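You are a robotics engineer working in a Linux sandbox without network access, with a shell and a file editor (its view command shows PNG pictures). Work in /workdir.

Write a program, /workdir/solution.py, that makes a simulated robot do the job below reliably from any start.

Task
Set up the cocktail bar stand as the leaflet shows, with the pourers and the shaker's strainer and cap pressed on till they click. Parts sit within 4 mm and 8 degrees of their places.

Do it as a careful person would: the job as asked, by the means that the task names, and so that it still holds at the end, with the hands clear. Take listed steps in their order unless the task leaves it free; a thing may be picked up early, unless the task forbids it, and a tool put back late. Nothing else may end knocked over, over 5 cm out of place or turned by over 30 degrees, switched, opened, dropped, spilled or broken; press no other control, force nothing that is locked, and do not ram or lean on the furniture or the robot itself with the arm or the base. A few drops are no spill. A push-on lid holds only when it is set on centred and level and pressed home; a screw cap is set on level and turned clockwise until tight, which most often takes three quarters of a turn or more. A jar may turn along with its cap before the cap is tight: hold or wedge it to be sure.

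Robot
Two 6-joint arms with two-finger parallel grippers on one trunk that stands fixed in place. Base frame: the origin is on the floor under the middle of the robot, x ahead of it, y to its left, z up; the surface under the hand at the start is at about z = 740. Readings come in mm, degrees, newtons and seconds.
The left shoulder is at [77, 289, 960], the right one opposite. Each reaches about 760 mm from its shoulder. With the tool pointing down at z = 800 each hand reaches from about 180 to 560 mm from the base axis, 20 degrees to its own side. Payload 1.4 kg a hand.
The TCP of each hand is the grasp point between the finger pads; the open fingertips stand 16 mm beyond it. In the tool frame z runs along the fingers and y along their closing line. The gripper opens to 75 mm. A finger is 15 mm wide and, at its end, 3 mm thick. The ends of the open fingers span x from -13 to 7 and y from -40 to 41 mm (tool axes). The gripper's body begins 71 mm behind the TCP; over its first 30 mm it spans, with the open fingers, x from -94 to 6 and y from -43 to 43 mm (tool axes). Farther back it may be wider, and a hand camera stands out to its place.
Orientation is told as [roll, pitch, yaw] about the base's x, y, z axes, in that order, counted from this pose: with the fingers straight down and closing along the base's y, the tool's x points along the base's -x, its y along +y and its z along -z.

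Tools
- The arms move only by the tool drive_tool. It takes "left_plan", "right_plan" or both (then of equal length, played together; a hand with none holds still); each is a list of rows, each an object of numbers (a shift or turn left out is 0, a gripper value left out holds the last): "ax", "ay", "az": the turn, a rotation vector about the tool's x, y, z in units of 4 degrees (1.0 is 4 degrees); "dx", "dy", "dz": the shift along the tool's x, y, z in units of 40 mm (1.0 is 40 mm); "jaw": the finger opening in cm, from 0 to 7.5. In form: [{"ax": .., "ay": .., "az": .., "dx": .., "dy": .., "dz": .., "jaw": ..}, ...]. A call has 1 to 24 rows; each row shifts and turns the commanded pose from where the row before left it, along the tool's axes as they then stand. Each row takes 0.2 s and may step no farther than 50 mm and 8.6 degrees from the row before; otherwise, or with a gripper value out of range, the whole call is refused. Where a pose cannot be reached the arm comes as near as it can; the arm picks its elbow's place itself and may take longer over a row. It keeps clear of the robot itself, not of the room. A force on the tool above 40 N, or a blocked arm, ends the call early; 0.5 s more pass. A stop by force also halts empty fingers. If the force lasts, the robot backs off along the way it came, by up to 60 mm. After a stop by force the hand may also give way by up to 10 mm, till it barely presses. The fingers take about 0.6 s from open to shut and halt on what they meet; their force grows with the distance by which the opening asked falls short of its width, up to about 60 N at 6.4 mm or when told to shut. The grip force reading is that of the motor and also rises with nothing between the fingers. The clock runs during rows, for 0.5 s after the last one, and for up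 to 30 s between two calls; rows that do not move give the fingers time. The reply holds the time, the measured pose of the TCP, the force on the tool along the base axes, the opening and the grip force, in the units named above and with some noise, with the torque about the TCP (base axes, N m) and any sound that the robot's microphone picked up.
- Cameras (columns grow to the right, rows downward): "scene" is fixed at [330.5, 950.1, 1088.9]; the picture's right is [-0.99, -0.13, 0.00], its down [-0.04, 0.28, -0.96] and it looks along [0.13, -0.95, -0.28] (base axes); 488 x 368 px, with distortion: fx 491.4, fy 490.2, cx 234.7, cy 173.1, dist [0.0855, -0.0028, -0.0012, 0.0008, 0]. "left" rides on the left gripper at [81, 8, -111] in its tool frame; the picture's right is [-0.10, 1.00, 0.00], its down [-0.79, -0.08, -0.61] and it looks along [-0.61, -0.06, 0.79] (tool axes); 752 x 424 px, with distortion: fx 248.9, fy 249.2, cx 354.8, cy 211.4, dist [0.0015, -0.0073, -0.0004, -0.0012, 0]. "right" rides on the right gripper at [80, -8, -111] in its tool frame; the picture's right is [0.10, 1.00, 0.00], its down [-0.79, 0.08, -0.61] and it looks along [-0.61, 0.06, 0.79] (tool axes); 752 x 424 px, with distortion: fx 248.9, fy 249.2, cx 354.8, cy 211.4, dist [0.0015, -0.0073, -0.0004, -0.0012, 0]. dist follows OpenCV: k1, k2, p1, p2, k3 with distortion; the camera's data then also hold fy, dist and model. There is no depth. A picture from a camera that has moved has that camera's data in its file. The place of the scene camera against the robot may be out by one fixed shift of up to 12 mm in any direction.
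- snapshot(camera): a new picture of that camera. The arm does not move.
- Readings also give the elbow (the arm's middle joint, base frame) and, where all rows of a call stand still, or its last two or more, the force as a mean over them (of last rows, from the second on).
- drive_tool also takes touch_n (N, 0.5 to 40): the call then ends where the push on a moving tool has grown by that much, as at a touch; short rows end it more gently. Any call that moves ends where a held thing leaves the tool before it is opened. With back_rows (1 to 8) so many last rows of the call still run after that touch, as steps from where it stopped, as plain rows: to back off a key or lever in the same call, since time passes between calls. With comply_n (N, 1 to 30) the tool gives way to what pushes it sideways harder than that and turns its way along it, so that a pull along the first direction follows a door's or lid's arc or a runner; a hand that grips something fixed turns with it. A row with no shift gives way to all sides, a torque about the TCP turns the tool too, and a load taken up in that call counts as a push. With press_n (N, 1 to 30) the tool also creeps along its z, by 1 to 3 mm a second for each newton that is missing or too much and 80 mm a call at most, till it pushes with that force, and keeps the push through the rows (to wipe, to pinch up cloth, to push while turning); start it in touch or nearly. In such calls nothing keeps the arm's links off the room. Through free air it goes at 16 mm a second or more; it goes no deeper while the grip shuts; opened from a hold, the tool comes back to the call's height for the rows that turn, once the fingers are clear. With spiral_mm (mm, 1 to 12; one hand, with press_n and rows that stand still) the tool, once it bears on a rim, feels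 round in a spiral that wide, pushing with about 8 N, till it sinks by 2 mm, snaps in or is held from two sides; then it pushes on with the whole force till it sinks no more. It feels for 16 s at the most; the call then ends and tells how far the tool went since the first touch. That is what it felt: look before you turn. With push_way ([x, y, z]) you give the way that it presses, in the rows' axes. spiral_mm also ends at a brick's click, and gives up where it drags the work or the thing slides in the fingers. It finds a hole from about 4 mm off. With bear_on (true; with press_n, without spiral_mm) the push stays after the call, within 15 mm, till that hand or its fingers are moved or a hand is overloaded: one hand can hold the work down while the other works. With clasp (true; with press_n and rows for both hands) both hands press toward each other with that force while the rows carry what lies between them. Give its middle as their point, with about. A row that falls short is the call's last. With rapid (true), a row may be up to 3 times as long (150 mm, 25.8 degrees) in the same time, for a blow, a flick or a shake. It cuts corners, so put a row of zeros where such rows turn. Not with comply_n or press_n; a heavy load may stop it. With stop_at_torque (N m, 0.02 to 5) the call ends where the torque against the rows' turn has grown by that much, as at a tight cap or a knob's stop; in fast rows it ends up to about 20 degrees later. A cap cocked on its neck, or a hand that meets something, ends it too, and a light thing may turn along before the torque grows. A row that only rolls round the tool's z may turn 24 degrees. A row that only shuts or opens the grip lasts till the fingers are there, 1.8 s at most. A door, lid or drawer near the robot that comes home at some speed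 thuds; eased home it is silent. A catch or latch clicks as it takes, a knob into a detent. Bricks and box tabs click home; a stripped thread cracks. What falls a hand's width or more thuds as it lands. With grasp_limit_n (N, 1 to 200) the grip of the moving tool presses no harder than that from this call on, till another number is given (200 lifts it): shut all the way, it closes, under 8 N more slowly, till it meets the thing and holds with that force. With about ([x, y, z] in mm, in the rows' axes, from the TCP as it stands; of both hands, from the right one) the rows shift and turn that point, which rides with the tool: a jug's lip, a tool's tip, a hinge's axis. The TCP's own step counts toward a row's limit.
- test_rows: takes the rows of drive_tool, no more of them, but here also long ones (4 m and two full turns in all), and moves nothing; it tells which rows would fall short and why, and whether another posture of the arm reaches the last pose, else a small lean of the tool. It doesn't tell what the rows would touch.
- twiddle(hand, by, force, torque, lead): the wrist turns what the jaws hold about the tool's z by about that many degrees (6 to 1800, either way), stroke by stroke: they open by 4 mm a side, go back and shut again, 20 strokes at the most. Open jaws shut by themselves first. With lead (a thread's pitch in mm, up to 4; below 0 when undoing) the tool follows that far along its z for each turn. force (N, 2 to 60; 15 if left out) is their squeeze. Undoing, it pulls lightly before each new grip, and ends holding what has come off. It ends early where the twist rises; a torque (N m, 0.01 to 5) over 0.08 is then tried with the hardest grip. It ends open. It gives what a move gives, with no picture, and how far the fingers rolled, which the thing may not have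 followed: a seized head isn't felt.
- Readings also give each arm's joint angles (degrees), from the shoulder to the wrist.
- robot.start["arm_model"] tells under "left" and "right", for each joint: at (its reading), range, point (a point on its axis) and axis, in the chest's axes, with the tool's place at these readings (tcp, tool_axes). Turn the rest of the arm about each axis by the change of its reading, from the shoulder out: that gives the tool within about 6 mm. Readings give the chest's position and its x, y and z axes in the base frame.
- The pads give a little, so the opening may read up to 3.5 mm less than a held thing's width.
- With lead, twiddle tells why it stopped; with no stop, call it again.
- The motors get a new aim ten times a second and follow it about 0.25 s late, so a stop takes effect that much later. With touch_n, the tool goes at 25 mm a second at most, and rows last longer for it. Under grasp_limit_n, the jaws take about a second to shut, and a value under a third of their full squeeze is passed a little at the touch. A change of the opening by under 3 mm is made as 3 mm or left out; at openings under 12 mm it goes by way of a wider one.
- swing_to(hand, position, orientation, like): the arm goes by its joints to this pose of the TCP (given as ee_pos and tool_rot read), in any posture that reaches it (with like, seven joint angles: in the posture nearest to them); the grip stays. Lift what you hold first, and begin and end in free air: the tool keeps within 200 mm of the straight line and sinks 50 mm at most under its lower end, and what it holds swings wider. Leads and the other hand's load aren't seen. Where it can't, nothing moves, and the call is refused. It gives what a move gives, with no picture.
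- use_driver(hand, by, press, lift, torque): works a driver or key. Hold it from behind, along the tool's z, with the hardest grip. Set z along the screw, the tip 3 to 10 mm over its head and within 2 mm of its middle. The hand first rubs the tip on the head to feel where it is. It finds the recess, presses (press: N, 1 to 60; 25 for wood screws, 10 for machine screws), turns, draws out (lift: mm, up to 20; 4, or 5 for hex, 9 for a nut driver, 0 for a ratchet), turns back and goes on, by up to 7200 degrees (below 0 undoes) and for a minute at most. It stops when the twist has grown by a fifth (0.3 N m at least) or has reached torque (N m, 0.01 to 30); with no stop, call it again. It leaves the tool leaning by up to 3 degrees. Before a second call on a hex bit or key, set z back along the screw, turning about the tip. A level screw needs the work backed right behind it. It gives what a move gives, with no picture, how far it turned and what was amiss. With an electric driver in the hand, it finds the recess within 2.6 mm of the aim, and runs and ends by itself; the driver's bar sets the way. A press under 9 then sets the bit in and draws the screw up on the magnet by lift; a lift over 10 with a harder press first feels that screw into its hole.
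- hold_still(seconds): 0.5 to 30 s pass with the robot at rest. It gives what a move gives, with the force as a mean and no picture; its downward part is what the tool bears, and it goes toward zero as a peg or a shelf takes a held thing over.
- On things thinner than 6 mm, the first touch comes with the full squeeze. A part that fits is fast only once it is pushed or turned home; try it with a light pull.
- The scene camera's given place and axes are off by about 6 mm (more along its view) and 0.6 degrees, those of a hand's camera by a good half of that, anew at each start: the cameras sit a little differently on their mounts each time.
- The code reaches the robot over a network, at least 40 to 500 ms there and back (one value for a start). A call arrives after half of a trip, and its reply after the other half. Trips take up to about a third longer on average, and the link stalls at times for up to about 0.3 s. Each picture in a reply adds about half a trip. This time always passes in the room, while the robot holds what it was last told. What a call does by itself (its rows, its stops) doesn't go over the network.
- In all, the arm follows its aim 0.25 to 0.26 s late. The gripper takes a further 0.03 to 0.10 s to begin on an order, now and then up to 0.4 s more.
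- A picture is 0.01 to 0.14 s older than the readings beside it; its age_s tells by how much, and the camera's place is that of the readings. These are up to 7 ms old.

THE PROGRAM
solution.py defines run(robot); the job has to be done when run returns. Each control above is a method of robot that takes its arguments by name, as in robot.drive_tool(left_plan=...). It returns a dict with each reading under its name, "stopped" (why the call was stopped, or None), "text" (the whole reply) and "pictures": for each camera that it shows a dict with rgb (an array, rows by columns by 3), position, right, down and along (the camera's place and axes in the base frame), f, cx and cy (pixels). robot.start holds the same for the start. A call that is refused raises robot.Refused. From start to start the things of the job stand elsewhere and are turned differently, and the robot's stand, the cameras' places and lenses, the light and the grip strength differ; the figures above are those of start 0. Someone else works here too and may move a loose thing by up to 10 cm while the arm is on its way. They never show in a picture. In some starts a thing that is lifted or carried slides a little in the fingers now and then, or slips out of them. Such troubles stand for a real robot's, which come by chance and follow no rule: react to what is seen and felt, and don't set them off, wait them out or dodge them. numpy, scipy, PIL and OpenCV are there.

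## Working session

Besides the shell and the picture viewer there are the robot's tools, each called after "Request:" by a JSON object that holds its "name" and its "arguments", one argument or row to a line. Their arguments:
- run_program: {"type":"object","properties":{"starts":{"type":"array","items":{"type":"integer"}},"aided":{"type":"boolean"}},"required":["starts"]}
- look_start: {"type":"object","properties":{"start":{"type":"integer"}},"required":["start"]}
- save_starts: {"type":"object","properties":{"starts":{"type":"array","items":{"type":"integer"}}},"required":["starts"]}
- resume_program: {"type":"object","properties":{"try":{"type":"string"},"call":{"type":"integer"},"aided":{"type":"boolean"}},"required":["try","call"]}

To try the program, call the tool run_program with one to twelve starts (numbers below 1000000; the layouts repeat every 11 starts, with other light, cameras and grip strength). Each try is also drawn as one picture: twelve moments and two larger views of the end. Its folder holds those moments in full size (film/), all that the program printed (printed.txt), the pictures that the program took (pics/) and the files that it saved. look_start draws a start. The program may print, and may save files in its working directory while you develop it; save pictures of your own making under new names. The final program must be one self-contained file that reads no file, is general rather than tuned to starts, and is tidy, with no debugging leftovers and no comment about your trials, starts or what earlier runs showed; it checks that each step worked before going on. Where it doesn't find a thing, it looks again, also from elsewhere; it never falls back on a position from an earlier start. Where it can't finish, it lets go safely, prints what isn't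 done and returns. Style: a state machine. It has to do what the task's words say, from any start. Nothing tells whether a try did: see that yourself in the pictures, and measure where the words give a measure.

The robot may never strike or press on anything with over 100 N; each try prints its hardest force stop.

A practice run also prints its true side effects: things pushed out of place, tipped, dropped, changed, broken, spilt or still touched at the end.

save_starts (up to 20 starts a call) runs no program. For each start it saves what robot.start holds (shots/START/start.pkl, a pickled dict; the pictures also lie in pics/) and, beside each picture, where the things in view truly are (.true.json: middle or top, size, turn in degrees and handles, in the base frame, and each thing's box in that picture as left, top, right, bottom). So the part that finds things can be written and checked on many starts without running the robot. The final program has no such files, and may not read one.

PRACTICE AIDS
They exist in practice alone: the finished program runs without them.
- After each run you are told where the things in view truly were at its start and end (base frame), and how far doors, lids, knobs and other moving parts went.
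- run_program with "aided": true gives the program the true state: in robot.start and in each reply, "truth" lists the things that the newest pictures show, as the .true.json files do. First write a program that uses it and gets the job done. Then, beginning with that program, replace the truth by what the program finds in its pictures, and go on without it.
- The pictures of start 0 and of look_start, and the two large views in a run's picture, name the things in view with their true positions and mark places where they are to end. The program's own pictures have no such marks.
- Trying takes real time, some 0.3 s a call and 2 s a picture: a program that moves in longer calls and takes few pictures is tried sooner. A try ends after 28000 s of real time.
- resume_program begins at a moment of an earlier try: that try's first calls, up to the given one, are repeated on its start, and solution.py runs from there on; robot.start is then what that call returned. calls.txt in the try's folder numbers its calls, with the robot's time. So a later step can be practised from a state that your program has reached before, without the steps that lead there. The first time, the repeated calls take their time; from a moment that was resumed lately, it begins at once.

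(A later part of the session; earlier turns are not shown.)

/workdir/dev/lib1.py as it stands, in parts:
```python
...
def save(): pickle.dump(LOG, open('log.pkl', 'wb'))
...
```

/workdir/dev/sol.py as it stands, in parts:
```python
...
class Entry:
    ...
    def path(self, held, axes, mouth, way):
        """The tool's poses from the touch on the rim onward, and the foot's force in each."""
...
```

```bash
cd /workdir; python3 - <<'E'
from PIL import Image, ImageDraw
import glob,os
ns=[758,769,771,777,783,790,798,807,843,869,871,877,882,884,886,891]
fs=sorted(glob.glob('runs/055_start307/pics/*.png'))
d={int(os.path.basename(f).split('_')[0]):f for f in fs}
W,H=350,197
sheet=Image.new('RGB',(W*4,H*4))
for i,n in enumerate(ns):
    k=min(d,key=lambda m:abs(m-n))
    im=Image.open(d[k]).convert('RGB').resize((W,H));ImageDraw.Draw(im).text((3,3),os.path.basename(d[k]),fill='yellow')
    sheet.paste(im,(i%4*W,i//4*H))
sheet.save('v/a.jpg',quality=88)
E
cat dev/src/b_shapes.py | sed -n 1,175p
```

```text
# ---------------------------------------------------------------- the things (mm)

TABLE = 740.


class Board:
    """A wooden block with round holes; its origin is the middle of its top, x to its back."""

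    def __init__(self, size, holes, rings=()):
        self.half, self.thickness, self.holes, self.rings = np.array(size[:2]) / 2, size[2], holes, rings
        self.origin, self.axes, self.yaw, self.reach = np.zeros(3), np.eye(3), 0., norm(np.r_[self.half, self.thickness])

    @property
    def middle(self):
        return self.origin

    def put(self, x, y, yaw, floor=TABLE):
        self.origin, self.axes, self.yaw = np.array([x, y, floor + self.thickness]), turn(yaw * UP), yaw
        return self

    def under(self, points):
        return (np.abs(self.local(points)[..., :2]) < self.half).all(-1)

    def local(self, points):
        return (points - self.origin) @ self.axes

    def hole(self, name):
        return self.origin + self.axes @ [*self.holes[name][:2], 0.]

    def distance(self, points):
        outside = np.abs(self.local(points) + [0, 0, self.thickness / 2]) - [*self.half, self.thickness / 2]
        return norm(np.maximum(outside, 0)) + np.minimum(outside.max(-1), 0)

    def edges(self, eye):
        """Points on the edges that can be seen from `eye`, and the edges' directions."""
        points, ways = [], []
        for u, v, radius in (*self.holes.values(), *self.rings):
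            out = heading(np.linspace(0, 2 * np.pi, int(8 + 1.3 * radius), endpoint=False))
            points.append([u, v, 0] + radius * out)
            ways.append(np.cross(UP, out))
        for k, sign in ((0, 1), (0, -1), (1, 1), (1, -1)):
            way = np.eye(3)[1 - k]
            line = sign * self.half[k] * np.eye(3)[k] + np.arange(5 - self.half[1 - k], self.half[1 - k], 10)[:, None] * way
            facing = sign * self.local(eye)[k] > self.half[k] + 20
            for drop in (0, self.thickness)[:1 + facing]:
                points.append(line - drop * UP)
                ways.append(way + 0 * line)
        return self.origin + np.vstack(points) @ self.axes.T, np.vstack(ways) @ self.axes.T


PICK_HOLES = {f'pick {k + 1}': (-39.8, 136.7 - 34.17 * k, 2.25) for k in range(4)}
STAND_SIZE = (150, 320, 30)
STAND_HOLES = {'orange': (36, 122.8, 20.45), 'green': (36, 58.6, 20.45), 'red': (36, -5.6, 20.45),
               'muddler': (38, -59.8, 12.2), 'tin': (34, -119.8, 24.5), 'jar': (-38, -23.5, 24.5),
               'jigger': (-42, -125.8, 16.6), 'stirrer': (-39.8, -77.9, 3.), **PICK_HOLES}
COLLAR_WIDTH, COLLAR_HEIGHT = 3.15, 2.
STAND_RINGS = [(u, v, radius + COLLAR_WIDTH) for u, v, radius in STAND_HOLES.values() if radius < 5]
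RACK_SIZE = (92, 240, 24)
RACK_HOLES = dict(enumerate([(25.5, -80, 12.2), (25.5, -13.5, 3.), (25.5, 95.5, 2.25), (25.5, 48, 2.25), (-26, -56, 2.25),
                             (-26, -100, 2.25), (-26, 95.5, 5.7), (-26, 43.5, 5.7), (-26, -8, 5.7)]))
LEAFLET_SIZE, LEAFLET_LEAN = (300, 420, 20), np.radians(28)

# A finger in tool axes: its back edge (x, z), and its thickness at the front face (z, y).
FINGER_FRONT = 6.
FINGER_BACK = np.array([(-5, 16), (-8.5, 12), (-14, 6), (-19, 0), (-26, -8), (-32.5, -16), (-40, -23), (-85, -71)])
FINGER_THICKNESS = np.array([(16, 2.5), (8, 4), (0, 5.4), (-10, 7.1), (-22, 11.8), (-48, 22.5), (-56, 25), (-71, 25)])


def finger_back(z):
    return np.interp(-z, -FINGER_BACK[:, 1], FINGER_BACK[:, 0])


def finger_thickness(z):
    return np.interp(-z, -FINGER_THICKNESS[:, 0], FINGER_THICKNESS[:, 1])


def finger_edges(opening):
    """The open fingers' outline as the hand's camera sees it, in tool axes."""
    points, ways = [], []
    for sign in (1, -1):
        gap = opening / 2
        low, high = np.arange(14., -22, -2), np.arange(14., -46, -2)
        lines = [np.c_[finger_back(low), sign * (gap + .05 * np.maximum(-low, 0)), low],
                 np.c_[FINGER_FRONT + 0 * high, sign * (gap + finger_thickness(high)), high]]
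        lines += [np.array([[FINGER_FRONT, sign * (gap + y), 16.] for y in np.linspace(.9, 1.6, 8)]),
                  np.array([[x, sign * gap, 16.] for x in (4, 2, 0, -2, -4)])]
        points += lines
        ways += [unit(np.gradient(line, axis=0)) for line in lines]
    return np.vstack(points), np.vstack(ways)


def hand_outline(opening):
    """Convex pieces of the hand (corners in tool axes) that hide the room from its camera."""
    pieces = [np.array([(x, y, z) for x in (8, -94) for y in (-44, 44) for z in (-64, -110)], float)]
    for sign in (1, -1):
        for heights in ((16, 0, -16), (-16, -40, -71)):
            pieces.append(np.array([(x, sign * (opening / 2 + y), z) for z in heights
                                    for x in (FINGER_FRONT, finger_back(z)) for y in (0, finger_thickness(z))]))
        pieces.append(np.array([(x, sign * (opening / 2 + y), z) for x in (8, -40) for y in (-36, 27) for z in (-56, -71)]))
    return pieces


def behind_hand(opening, eye, points, margin=.6):
    """Which of the points the hand hides from `eye`, all in tool axes."""
    hidden = np.zeros(len(points), bool)
    for piece in hand_outline(opening):
        faces = ConvexHull(piece).equations
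        start, end = faces[:, :3] @ eye + faces[:, 3] - margin, points @ faces[:, :3].T + faces[:, 3] - margin
        crossing = start / (start - end + 1e-9)
        enter, leave = np.where(start > 0, crossing, 0).max(1), np.where(end > 0, crossing, 1).min(1)
        hidden |= (enter < leave) & ~((start > 0) & (end > 0)).any(1)
    return hidden


def hand_balls(*openings):
    """Balls (x, y, z, radius) in tool axes that fill the fingers at each opening, the gripper's body and the camera."""
    balls, faces = [], [(sign, opening / 2) for sign in (1, -1) for opening in openings]
    for z in (14.7, 9, 3, -4, -12, -22, -34, -47, -60):
        radius = finger_thickness(z) / 2
        count = int((FINGER_FRONT - finger_back(z)) / max(6, 2 * radius)) + 2
        balls += [(x, sign * (face + radius), z, radius) for sign, face in faces
                  for x in np.linspace(FINGER_FRONT - radius, finger_back(z) + radius, count)]
    balls += [(-94, sign * (face + 10), -66, 12) for sign, face in faces]
    balls += [(x, y, -82, 17) for x in (-8, -44, -80) for y in (-30, 0, 30)]
    balls += [(-44, 0, z, 32) for z in (-115, -145, -175)] + [(x, 0, -121, 10) for x in range(0, 71, 14)]
    balls += [(88, y, -120.5, 14) for y in (-7, 7)]
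    return np.array(balls, float)


def arc(height, radius, half_length, half_width, first, last):
    """Profile points (height, radius) on an ellipse, by angle from its bottom."""
    angles = np.radians(np.linspace(first, last, int(abs(last - first) / 7.5) + 1))
    return list(zip(height - half_length * np.cos(angles), radius + half_width * np.sin(angles)))


class Shape:
    """A turned part: its profile as (height, radius) from the foot up, and the circles that show on it."""

    def __init__(self, profile, rings=()):
        self.profile, self.rings = np.array(profile, float), rings
        self.length, self.radius = self.profile.max(0)
        self.stands = bool(self.profile[0, 1] > 10)
        steps = np.diff(self.profile, axis=0)
        counts = np.ceil(norm(steps) / 2).astype(int)
        self.samples = np.vstack([start + step * (np.arange(n)[:, None] + .5) / n
                                  for start, step, n in zip(self.profile, steps, counts)])
        self.slopes = np.repeat(unit(steps), counts, axis=0)

    def radius_at(self, height):
        return np.interp(height, *self.profile.T)


class Body:
    """A shape with its foot at `foot`, standing along `axis` and facing `front`."""

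    def __init__(self, shape, foot, axis=UP, front=(-1., .01, .01)):
        self.shape, self.foot, self.axis = shape, np.array(foot, float), np.array(axis, float)
        side = unit(np.cross(self.axis, front))
        self.front = np.cross(side, self.axis)
        self.axes = np.column_stack([self.front, side, self.axis])
        self.middle, self.reach = self.at(shape.length / 2), np.hypot(shape.length / 2, shape.radius)
        self.lies = bool(self.axis[2] < .7)

    def at(self, height):
        return self.foot + np.asarray(height, float)[..., None] * self.axis

    def moved(self, rotation=np.eye(3), shift=0., pivot=0.):
        return Body(self.shape, rotation @ (self.foot - pivot) + pivot + shift, rotation @ self.axis, rotation @ self.front)

    def twisted(self, twist, pivot):
        return self.moved(turn(twist[:3]), twist[3:], pivot)

    def seen_from(self, tcp, axes):
```

View /workdir/v/a.jpg

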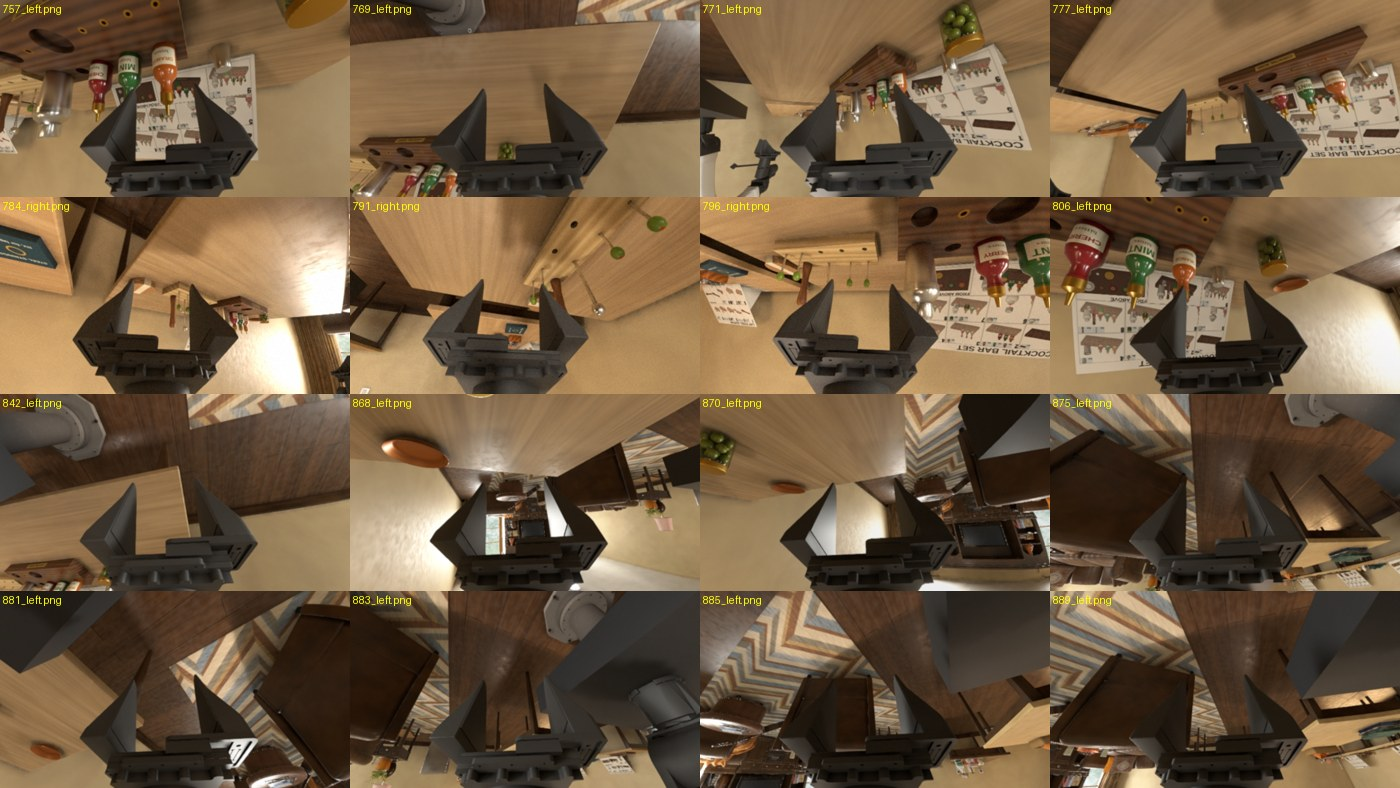

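```bash
cd /workdir; sed -n 175,300p dev/src/b_shapes.py; cat dev/src/e_find.py
```

```text
    def seen_from(self, tcp, axes):
        """The same body, told in a tool's frame."""
        return self.moved(axes.T, -tcp, tcp)

    def carried(self, tcp, axes):
        """A body that is told in a tool's frame, as it is in the room."""
        return self.moved(axes, tcp)

    def balls(self):
        """Small balls (x, y, z, radius) that line the surface."""
        balls = []
        for height in np.linspace(2, self.shape.length - 2, int(self.shape.length / 14) + 2):
            radius = max(self.shape.radius_at(height + np.array([-4, 0, 4])).max() - 2, 0)
            out = heading(np.linspace(0, 2 * np.pi, int(radius / 2.5) + (4 if radius > 1 else 1), endpoint=False))
            balls.append(np.c_[self.at(height) + radius * out @ self.axes.T, 2 + 0 * out[:, 0]])
        return np.vstack(balls)

    def distance(self, points):
        height = (points - self.foot) @ self.axis
        out = norm(points - self.at(height))
        inner = height.clip(0, self.shape.length)
        sideways, endways = out - self.shape.radius_at(inner), np.abs(height - self.shape.length / 2) - self.shape.length / 2
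        return np.hypot(sideways.clip(0), endways.clip(0)) + np.maximum(sideways, endways).clip(None, 0)

    def edges(self, eye):
        """Points on the outline seen from `eye` and on the rings, with the edges' directions."""
        level = (eye - self.foot) @ self.axis
        toward = eye - self.at(level)
        away, toward = norm(toward), unit(toward)
        side = np.cross(self.axis, toward)
        (height, radius), (rise, flare) = self.shape.samples.T, self.shape.slopes.T
        cos = (radius - flare / np.maximum(rise, 1e-6) * (height - level)) / max(away, 1e-6)
        rim = np.abs(cos) < 1
        points, ways = [], []
        for sign in (1, -1):
            out = cos[rim, None] * toward + sign * np.sqrt(1 - cos[rim, None] ** 2) * side
            points.append(self.at(height[rim]) + radius[rim, None] * out)
            ways.append(unit(np.cross(rise[rim, None] * out - flare[rim, None] * self.axis, points[-1] - eye)))
        for height, radius in self.shape.rings:
            angle = np.linspace(0, 2 * np.pi, int(8 + 2.5 * radius), endpoint=False)[:, None]
            out = np.cos(angle) * toward + np.sin(angle) * side
            points.append(self.at(height) + radius * out)
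            ways.append(np.cross(self.axis, out))
        points, ways = np.vstack(points), np.vstack(ways)
        seen = ~hidden_by([self], eye, points, -.25)
        return points[seen], ways[seen]


def hidden_by(solids, eye, points, margin=.7):
    """Which of the points lie behind one of the solids."""
    hidden = np.zeros(len(points), bool)
    way, away = unit(eye - points), norm(eye - points)
    for solid in solids:
        middle, reach, limit = solid.middle, solid.reach + 1, -1. if isinstance(solid, Board) else margin
        nearest = dot(middle - points, way)
        first, last = np.maximum(nearest - reach, 0), np.minimum(nearest + reach, away)
        near = ~hidden & (first < last) & (norm(points + nearest[:, None] * way - middle) < reach)
        if near.any():
            steps = first[near, None] + (last - first)[near, None] * np.linspace(.1, 1, 40) ** 1.5
            hidden[near] = solid.distance(points[near, None] + steps[..., None] * way[near, None]).min(1) < limit
    return hidden


BOTTLE = Shape([(0, 19.8), *arc(54, 0, 23, 19.8, 90, 150), (76, 8.9), (79, 8.7), (87.4, 8.7), (88.4, 9.7), (94, 9.7), (95, 9)],
               [(0, 19.8), (95, 6), (94.3, 9.7)])
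LABEL_HEIGHTS, GLASS_HEIGHTS, LABEL_REACH = np.arange(26, 53, 2), (17, 19, 58, 60, 62), np.radians(72)
JAR = Shape([(0, 23.8), (54.3, 23.8), (56.6, 23.2), (66.5, 23.2), (67.5, 22.4)], [(0, 23.8), (56.6, 23.2), (67, 22.4)])
JIGGER = Shape([(0, 15.6), (20, 16.3), (49.7, 21)], [(0, 15.6), (49.7, 21)])
TIN = Shape([(0, 23.8), (99.6, 27.7)], [(0, 23.8), (99.6, 26.2)])
STRAINER = Shape([(0, 29.9), *arc(11, 10, 19, 19.9, 90, 165), (31, 14), (45, 14)], [(0, 29.9), (31, 14), (45, 14)])
CAP = Shape([(0, 17), (21.8, 17), (24, 15)], [(0, 17), (24, 15)])
POURER = Shape([(0, 4.8), (11.2, 5), (11.3, 9.8), (23, 9.8), (29.5, 3.2), (45, 1.9)],
               [(0, 4.8), (11.2, 5), (11.3, 9.8), (23, 9.8), (45, 1.9)])
MUDDLER = Shape([(0, 12), (25, 12), (50, 8), (80, 7.2), (100, 8.6), (125, 11), (132, 11), (138, 9.5), (142, 6.5)],
                [(0, 12), (142, 6.5)])
STIRRER = Shape([(0, 1), (2, 2.5), (133, 2.5), *arc(141, 0, 8, 8, 22.5, 180)])
PICK = Shape([(0, .2), (6, 1.6), (69.5, 1.6), *arc(80, 0, 10.5, 7, 15, 180)])

# Colours as the two contrasts with the table's colour (see View.contrast), and their spreads.
COLOURS = {'red': (1.2, .27, .4, .25), 'orange': (.75, .65, .22, .22), 'green': (-.85, 0, .35, .3),
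           'brass': (.2, .62, .15, .18), 'olive': (-.35, .42, .2, .2), 'walnut': (.45, .36, .14, .14),
           'steel': (-.18, -.26, .09, .14), 'paper': (-.2, -.35, .1, .15), 'pine': (-.04, .16, .06, .08)}


class Kind:
    """A kind of part: its shape, the heights on it that show its colour, and the score of a sure find."""

    def __init__(self, name, shape, colour, heights, sure, count=1, floor=TABLE, lies=False, rim=0):
        self.name, self.shape, self.colour, self.heights, self.sure = name, shape, colour, heights, sure
        self.count, self.floor, self.lies, self.rim = count, floor, lies, rim

    def resting(self, lying, floor, yaw=0.):
        """The part on a floor, over the origin: upright, or on its side with its top toward the heading `yaw`."""
        if not lying:
            return Body(self.shape, floor * UP)
        height, radius = self.shape.profile.T
        slopes = np.linspace(-.4, .4, 81)
        lifts = (radius + slopes[:, None] * (.45 * self.shape.length - height)).max(1)
        slope = slopes[lifts.argmin()]
        axis = unit(heading(np.float64(yaw)) + slope * UP)
        foot = (floor + lifts.min()) * UP - .45 * self.shape.length * axis
        return Body(self.shape, foot - (foot + np.mean(self.heights) * axis) * [1, 1, 0], axis)


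RACK_FLOOR = 744.
KINDS = {kind.name: kind for kind in (
    *(Kind(colour, BOTTLE, colour, (20, 62, 82), .25) for colour in ('orange', 'green', 'red')),
    Kind('jar', JAR, 'brass', (58, 68), .3),
    Kind('tin', TIN, 'steel', (100,), .25, rim=27),
    Kind('strainer', STRAINER, 'steel', (30, 45), .22, rim=14),
    Kind('jigger', JIGGER, 'steel', (50,), .28, rim=20.5),
    Kind('cap', CAP, 'steel', (24,), .25, rim=14.5),
    Kind('muddler', MUDDLER, 'walnut', (45, 90, 132), .25, floor=RACK_FLOOR),
    Kind('stirrer', STIRRER, 'steel', (141,), .2, floor=RACK_FLOOR),
    Kind('pick', PICK, 'olive', (79,), .14, count=4, floor=RACK_FLOOR),
    Kind('pourer', POURER, 'brass', (18,), .14, count=3, lies=True))}


# ---------------------------------------------------------------- finding the parts

CELL = 3


def view_weight(view, points):
    return view.shows(points) * np.minimum(300 / norm(points - view.eye), 1.3) ** 2


def floor_grid(area):
    """Points over ((x0, x1), (y0, y1)); x grows with the column and y with the row."""
    return np.mgrid[area[0][0]:area[0][1]:CELL, area[1][0]:area[1][1]:CELL, 0:1][..., 0].T.astype(np.float32)


def overhead(views, grid, wanted):
    """Maps of the grid, averaged over the views. `wanted` holds (level, colour); without colour it is the edges."""
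    totals, weights = dict.fromkeys(wanted, 0.), {level: .3 for level, _ in wanted}
    for view in views:
        for level in weights:
            points = grid + np.float32(level * UP)
            pixels, weight = view.project(points), np.float32(view_weight(view, points))[..., None]
            weights[level] = weights[level] + weight
            for colour in {colour for at, colour in wanted if at == level}:
                image = sample(view.likeness(colour), pixels) if colour else edge_field(sample(view.contrast(), pixels))
                totals[level, colour] = totals[level, colour] + weight * image
        view.cache.clear()
    return {key: total / weights[key[0]] for key, total in totals.items()}


def match_outline(field, points, ways):
    """How well level edges, given about their origin, fit an overhead edge map at each cell."""
    reach = int(np.abs(points[:, :2]).max() / CELL) + 2
    kernel = np.zeros((2 * reach + 1, 2 * reach + 1, 2), np.float32)
    column, row = (points[:, :2] / CELL).round().astype(int).T + reach
    np.add.at(kernel, (row, column), -doubled(ways) / len(points))
    return sum(cv2.filter2D(cv2.GaussianBlur(field[..., k], (0, 0), .6), -1, kernel[..., k]) for k in (0, 1))


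def best_cell(grid, score_at, settings):
    """The x, y and setting with the highest score."""
    scores = np.array([score_at(setting) for setting in settings])
    k, row, column = np.unravel_index(scores.argmax(), scores.shape)
    return *grid[row, column, :2], settings[k]


def place_board(board, grid, edges, weight, yaws):
    """The x, y and yaw with which a board, given at the origin, best fits an overhead edge map."""
    points, ways = board.edges(UP)
    return best_cell(grid, lambda yaw: weight * match_outline(edges, points @ turn(-yaw * UP), ways @ turn(-yaw * UP)), yaws)


def find_rack(views, stand):
    rack = Board(RACK_SIZE, RACK_HOLES)
    grid, level = floor_grid(((250, 800), (-700, 700))), TABLE + rack.thickness
    maps = overhead(views, grid, [(level, None), (level, 'pine')])
    pine = cv2.blur(maps[level, 'pine'], (25, 25)) * (stand.distance(grid + level * UP) > 35)
    return rack.put(*place_board(rack, grid, maps[level, None], pine ** .5, np.radians(np.arange(-60, 61, 1.5))))


def find_leaflet(views, stand):
    """The leaflet leans back behind the stand; its foot is where the table ends and paper begins."""
    grid = floor_grid(((stand.origin[0] + 50, 1000), (-700, 700)))
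    paper = overhead(views, grid, [(TABLE, 'paper')])[TABLE, 'paper']
    patch = floor_grid(((-240, 241), (-240, 241)))

    def score_at(yaw):
        back, left = np.moveaxis(patch @ turn(yaw * UP), -1, 0)[:2]
        inside = (back > 0) & (np.abs(left) < LEAFLET_SIZE[1] / 2)
        return cv2.filter2D(paper, -1, np.float32((2. * inside - 1) * (np.abs(back) < 20) * (np.abs(left) < 235)))

    x, y, yaw = best_cell(grid, score_at, np.radians(np.arange(-30, 31, 2)))
    leaflet = Board(LEAFLET_SIZE, {})
    leaflet.axes = turn(yaw * UP) @ turn([0, LEAFLET_LEAN - np.pi / 2, 0])
    leaflet.origin = [x, y, TABLE] + leaflet.axes[:, 0] * leaflet.half[0]
    return leaflet


def find_bystanders(views, stand):
    """The low round things near the table's two ends, each as a drum that covers it."""
    drums = []
    for side in (-1, 1):
        grid = floor_grid(((300, 800), sorted(stand.origin[1] + side * np.array([380, 680]))))
        edges = overhead(views, grid, [(TABLE + 18, None)])[TABLE + 18, None]
        out = heading(np.linspace(0, 2 * np.pi, 160, endpoint=False))
        x, y, radius = best_cell(grid, lambda radius: match_outline(edges, radius * out, np.cross(UP, out)), np.arange(44, 66, 2))
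        drums.append(Body(Shape([(0, radius + 3), (30, radius + 3)]), [x, y, TABLE]))
    return drums


class Posture:
    """A way in which a kind of part may rest: on the table or in the rack, or else on top of `board`."""

    def __init__(self, kind, lying, board=None, likelihood=1.):
        self.kind, self.board, self.floor = kind, board, board.origin[2] if board else TABLE if lying else kind.floor
        self.likelihood = 1. if lying == kind.lies and not board else likelihood
        self.slim = lying and kind.floor == RACK_FLOOR
        yaws = np.arange(0, 360 if lying else 1, 6 if self.slim else 15)
        self.bodies = [kind.resting(lying, self.floor, yaw) for yaw in np.radians(yaws)]
        self.levels = [round(z / 2) * 2 for z in self.bodies[0].at(kind.heights)[:, 2]]
        self.rim = 0 if lying else kind.rim
        self.lowest_seen = TABLE + RACK_SIZE[2] - 4 if self.floor == RACK_FLOOR else self.floor - 5

    def bodies_at(self, spot, boards):
        """The ways to rest at a spot. A slim part is swung about its head, so that it may be propped on a board's edge."""
        for body in self.bodies:
            body = body.moved(shift=spot)
            if self.slim:
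                top = self.kind.heights[-1]
                head, heights = body.at(top), np.linspace(1, top - 12, 24)
                swings = turn(np.radians(np.arange(-16, 50, 2))[:, None] * unit(np.cross(UP, body.axis)))
                points = head + (heights - top)[:, None] * (swings @ body.axis)[:, None]
                gaps = np.min([points[..., 2] - TABLE] + [board.distance(points) for board in boards], axis=0)
                clear = (gaps > body.shape.radius_at(heights) - 1.5).all(1)
                body = body.moved(swings[clear.argmax()], 0, head) if clear.any() else body
            yield body


def likely_spots(views, postures, area, solids):
    """For each posture the places where the views agree on the part's colour and on its rim."""
    grid, spots = floor_grid(area), {}
    wanted = [(level, posture.kind.colour) for posture in postures for level in posture.levels]
    maps = overhead(views, grid, wanted + [(posture.levels[-1], None) for posture in postures if posture.rim])
    for posture in postures:
        kind = posture.kind
        colour = np.mean([maps[level, kind.colour] for level in posture.levels], axis=0)
        score = cv2.GaussianBlur(colour, (0, 0), .3 + kind.shape.radius / 10)
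        if posture.rim:
            out = heading(np.linspace(0, 2 * np.pi, 90, endpoint=False))
            score = (.3 + score) * match_outline(maps[posture.levels[-1], None], posture.rim * out, np.cross(UP, out))
        else:
            score = score - .8 * cv2.GaussianBlur(colour, (0, 0), 3 + kind.shape.radius / 2)
        for solid in solids:
            score *= solid.distance(grid + (posture.lowest_seen + 17) * UP) > 5
        if posture.board:
            score *= posture.board.under(grid)
        peaks = (score == cv2.dilate(score, np.ones((9, 9)))) & (score > .02)
        spots[posture] = grid[peaks][np.argsort(-score[peaks])[:5 + 2 * kind.count]]
    return spots


def find_parts(views, postures, area, solids):
    """Candidates (score, kind, body), best first, from colour and outline in several views. A sure one scores 1."""
    trials = [(posture, body) for posture, spots in likely_spots(views, postures, area, solids).items()
              for spot in spots for body in posture.bodies_at(spot, [solid for solid in solids if isinstance(solid, Board)])]
    if not trials:
        return []
    shifts = np.mgrid[-8:8.1:2, -8:8.1:2, 0:1].reshape(3, -1).T
    closeness = np.array([view_weight(view, np.array([body.at(posture.kind.heights[-1]) for posture, body in trials]))
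                          for view in views])
    closeness *= closeness >= np.sort(closeness, axis=0)[-min(6, len(views))]
    totals, weights = np.zeros((len(trials), len(shifts))), np.full(len(trials), .4)
    for view, close in zip(views, closeness):
        for k in np.flatnonzero(close):
            posture, body = trials[k]
            kind, (points, ways) = posture.kind, body.edges(view.eye)
            seen = view.shows(points) & (points[:, 2] > posture.lowest_seen)
            if seen.sum() > 10:
                weight = close[k] * seen.mean()
                pixels = view.project(points[seen]) + (view.project(body.middle + shifts) - view.project(body.middle))[:, None]
                outline = dot(sample(view.edge_field(1.5), pixels), doubled(view.normals(points[seen], ways[seen]))).mean(1)
                colour = sample(view.likeness(kind.colour), view.project(body.at(kind.heights) + shifts[:, None])).mean((1, 2))
                totals[k] += weight * outline.clip(0) * (.3 + colour) / kind.sure
                weights[k] += weight
        view.cache.clear()
    return sorted(((score.max() * posture.likelihood, posture.kind, body.moved(shift=shifts[score.argmax()]))
                   for score, (posture, body) in zip(totals / weights[:, None], trials)), key=lambda found: -found[0])


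def find_label(views, bottle, solids, trust=0.):
    """The bottle, facing the way in which its side is paler than the glass above and below. `trust` is that in its old front."""
    angles = np.radians(np.arange(360))
    out = heading(angles) @ bottle.axes.T
    label, glass = (bottle.at(heights)[:, None] + bottle.shape.radius * out for heights in (LABEL_HEIGHTS, GLASS_HEIGHTS))
    votes, weights, points = 0., .05, label[::6]
    for view in views:
        weight = view_weight(view, points) * (dot(out, unit(view.eye - points)) - .2).clip(0) ** 2
        weight[weight > 0] *= ~hidden_by(solids, view.eye, points[weight > 0], 3)
        inside, outside = (np.log(sample(view.rgb, view.project(rows))[..., 2] / view.wood[2] + .05) for rows in (label, glass))
        votes += weight.min(0) * np.tanh(4 * (np.percentile(inside, 65, axis=0) - np.median(outside, axis=0) - .55))
        weights += weight.min(0)
    cover = np.tanh((LABEL_REACH - np.abs(wrap(angles[:, None] - angles))) / .05)
    score = cover @ (votes / weights) + .02 * np.cos(angles[:, None] - angles) @ (1 / (1 + weights)) + trust * np.cos(angles)
    return Body(bottle.shape, bottle.foot, bottle.axis, out[score.argmax()])


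def fit_body(view, body, spread, pivot, hidden, blurs=(3, 2, 1.2)):
    """Fit a part's outline in one view. Gives the body, what the view tells of its pose, and the share found."""
    def edges(rotation, shift):
        points, ways = body.moved(rotation, shift, pivot).edges(view.eye)
        good = view.shows(points)
        good[good] = ~hidden(points[good])
        return points[good], ways[good]

    twist, information, found = fit_edges(view, edges, pivot, spread, blurs)
    return body.twisted(twist, pivot), information, found


def spread_along(axes, turns, shifts):
    """A covariance of turn and shift, from their sizes along the columns of `axes`."""
    both = np.kron(np.eye(2), axes)
    return both @ np.diag(np.r_[turns, shifts] ** 2) @ both.T


def resting_spread(body, loose=1.):
    """How far a resting part may be from where it is thought to be."""
    turns = [.02 * loose, .02 * loose, .15] if body.lies else [.004, .004, .001] if body.shape.stands else [.03, .03, .001]
    return spread_along(np.eye(3), np.multiply(turns, loose), [4 * loose, 4 * loose, .7 * loose ** (1 + body.lies)])


def in_sight(view, points, solids):
    return view.shows(points) & ~hidden_by(solids, view.eye, points)


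def glint(view, centre):
    """How much brighter the highlight on a steel ball is than what surrounds the ball, as a logarithm."""
    side, (radius, angle) = unit(np.cross(UP, view.eye - centre)), np.mgrid[0:14:.7, 0:2 * np.pi:.2]
    points = centre + radius[..., None] * heading(angle)[..., :2] @ [side, unit(np.cross(view.eye - centre, side))]
    blue = sample(view.rgb, view.project(points))[..., 2] / view.wood[2] + .1
    return np.log(np.percentile(blue[radius < 7], 97) / np.percentile(blue[radius > 10], 80))


def sight(view, kind, body, solids, spread):
    """A resting part in a close view: its body, the doubt that is left, and how well it shows (0 if it doesn't)."""
    pivot = body.at(kind.heights[-1])
    seen, information, _ = fit_body(view, body, spread, pivot, lambda points: hidden_by(solids, view.eye, points), (4, 3, 2, 1.2))
    points, ways = seen.edges(view.eye)
    good, shift = in_sight(view, points, solids), (seen.at(kind.heights[-1]) - pivot)[:2]
    if good.sum() < 8 or shift @ np.linalg.solve(spread[3:5, 3:5], shift) > 3.5 ** 2:
        say('    sight none', good.sum(), shift)  #dbg
        return body, spread, 0.
    outline = dot(sample(view.edge_field(1.2), view.project(points[good])), doubled(view.normals(points[good], ways[good])))
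    score = outline.sum() / max(good.sum(), len(good) / 3)
    if kind.shape is STIRRER:
        # Any straight edge mimics the rod, so the ball has to show too.
        ball = norm(points[good] - seen.at(kind.heights[-1])) < 9
        score = min(score, outline[ball].sum() / max(ball.sum(), 8))
        score *= np.clip(glint(view, seen.at(kind.heights[-1])) / .6, 0, 1.4) if body.lies else 1
    score *= np.clip(view.colour_fill(seen, kind.colour, .4) / .4, 0, 1)
    say('    sight', seen.middle - body.middle, ang(seen.axes @ body.axes.T), round(score, 2), truth(kind, seen))  #dbg
    keep(view, 'sight_' + kind.name, body=seen, was=body, solids=solids)  #dbg
    return seen, np.linalg.inv(np.linalg.inv(spread) + information), score * (score > .09)


def other_ways(body):
    """A fallen part may also lie farther along, or end for end; a slim one also with its other end propped up."""
    along = body.shape.length * unit(body.axis * [1, 1, 0])
    flips = [0 * UP, UP] + ([unit(np.cross(UP, along))] if body.shape.length > 8 * body.shape.radius else [])
    return [body.moved(turn(np.pi * flip), share * along, body.middle) for flip in flips for share in np.arange(-2, 3) / 8]


def confirm(views, kind, body, solids):
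    """Fit a part in each view, within what the ones before allow. Gives how well they show it (0 unless two do) and its body."""
    def fit(order, loose):
        now, spread, scores = body, resting_spread(body, loose), []
        for view in order:
            seen, left, score = sight(view, kind, now, solids, spread)
            if score:
                now, spread = seen, left + np.diag([.004] * 3 + [2., 2., 1.5]) ** 2
                scores.append(score)
        return sum(scores) * (len(scores) > 1), now

    return max((fit(views[k:] + views[:k], loose) for k in range(max(len(views), 1)) for loose in (1, 2)), key=lambda fit: fit[0])
```

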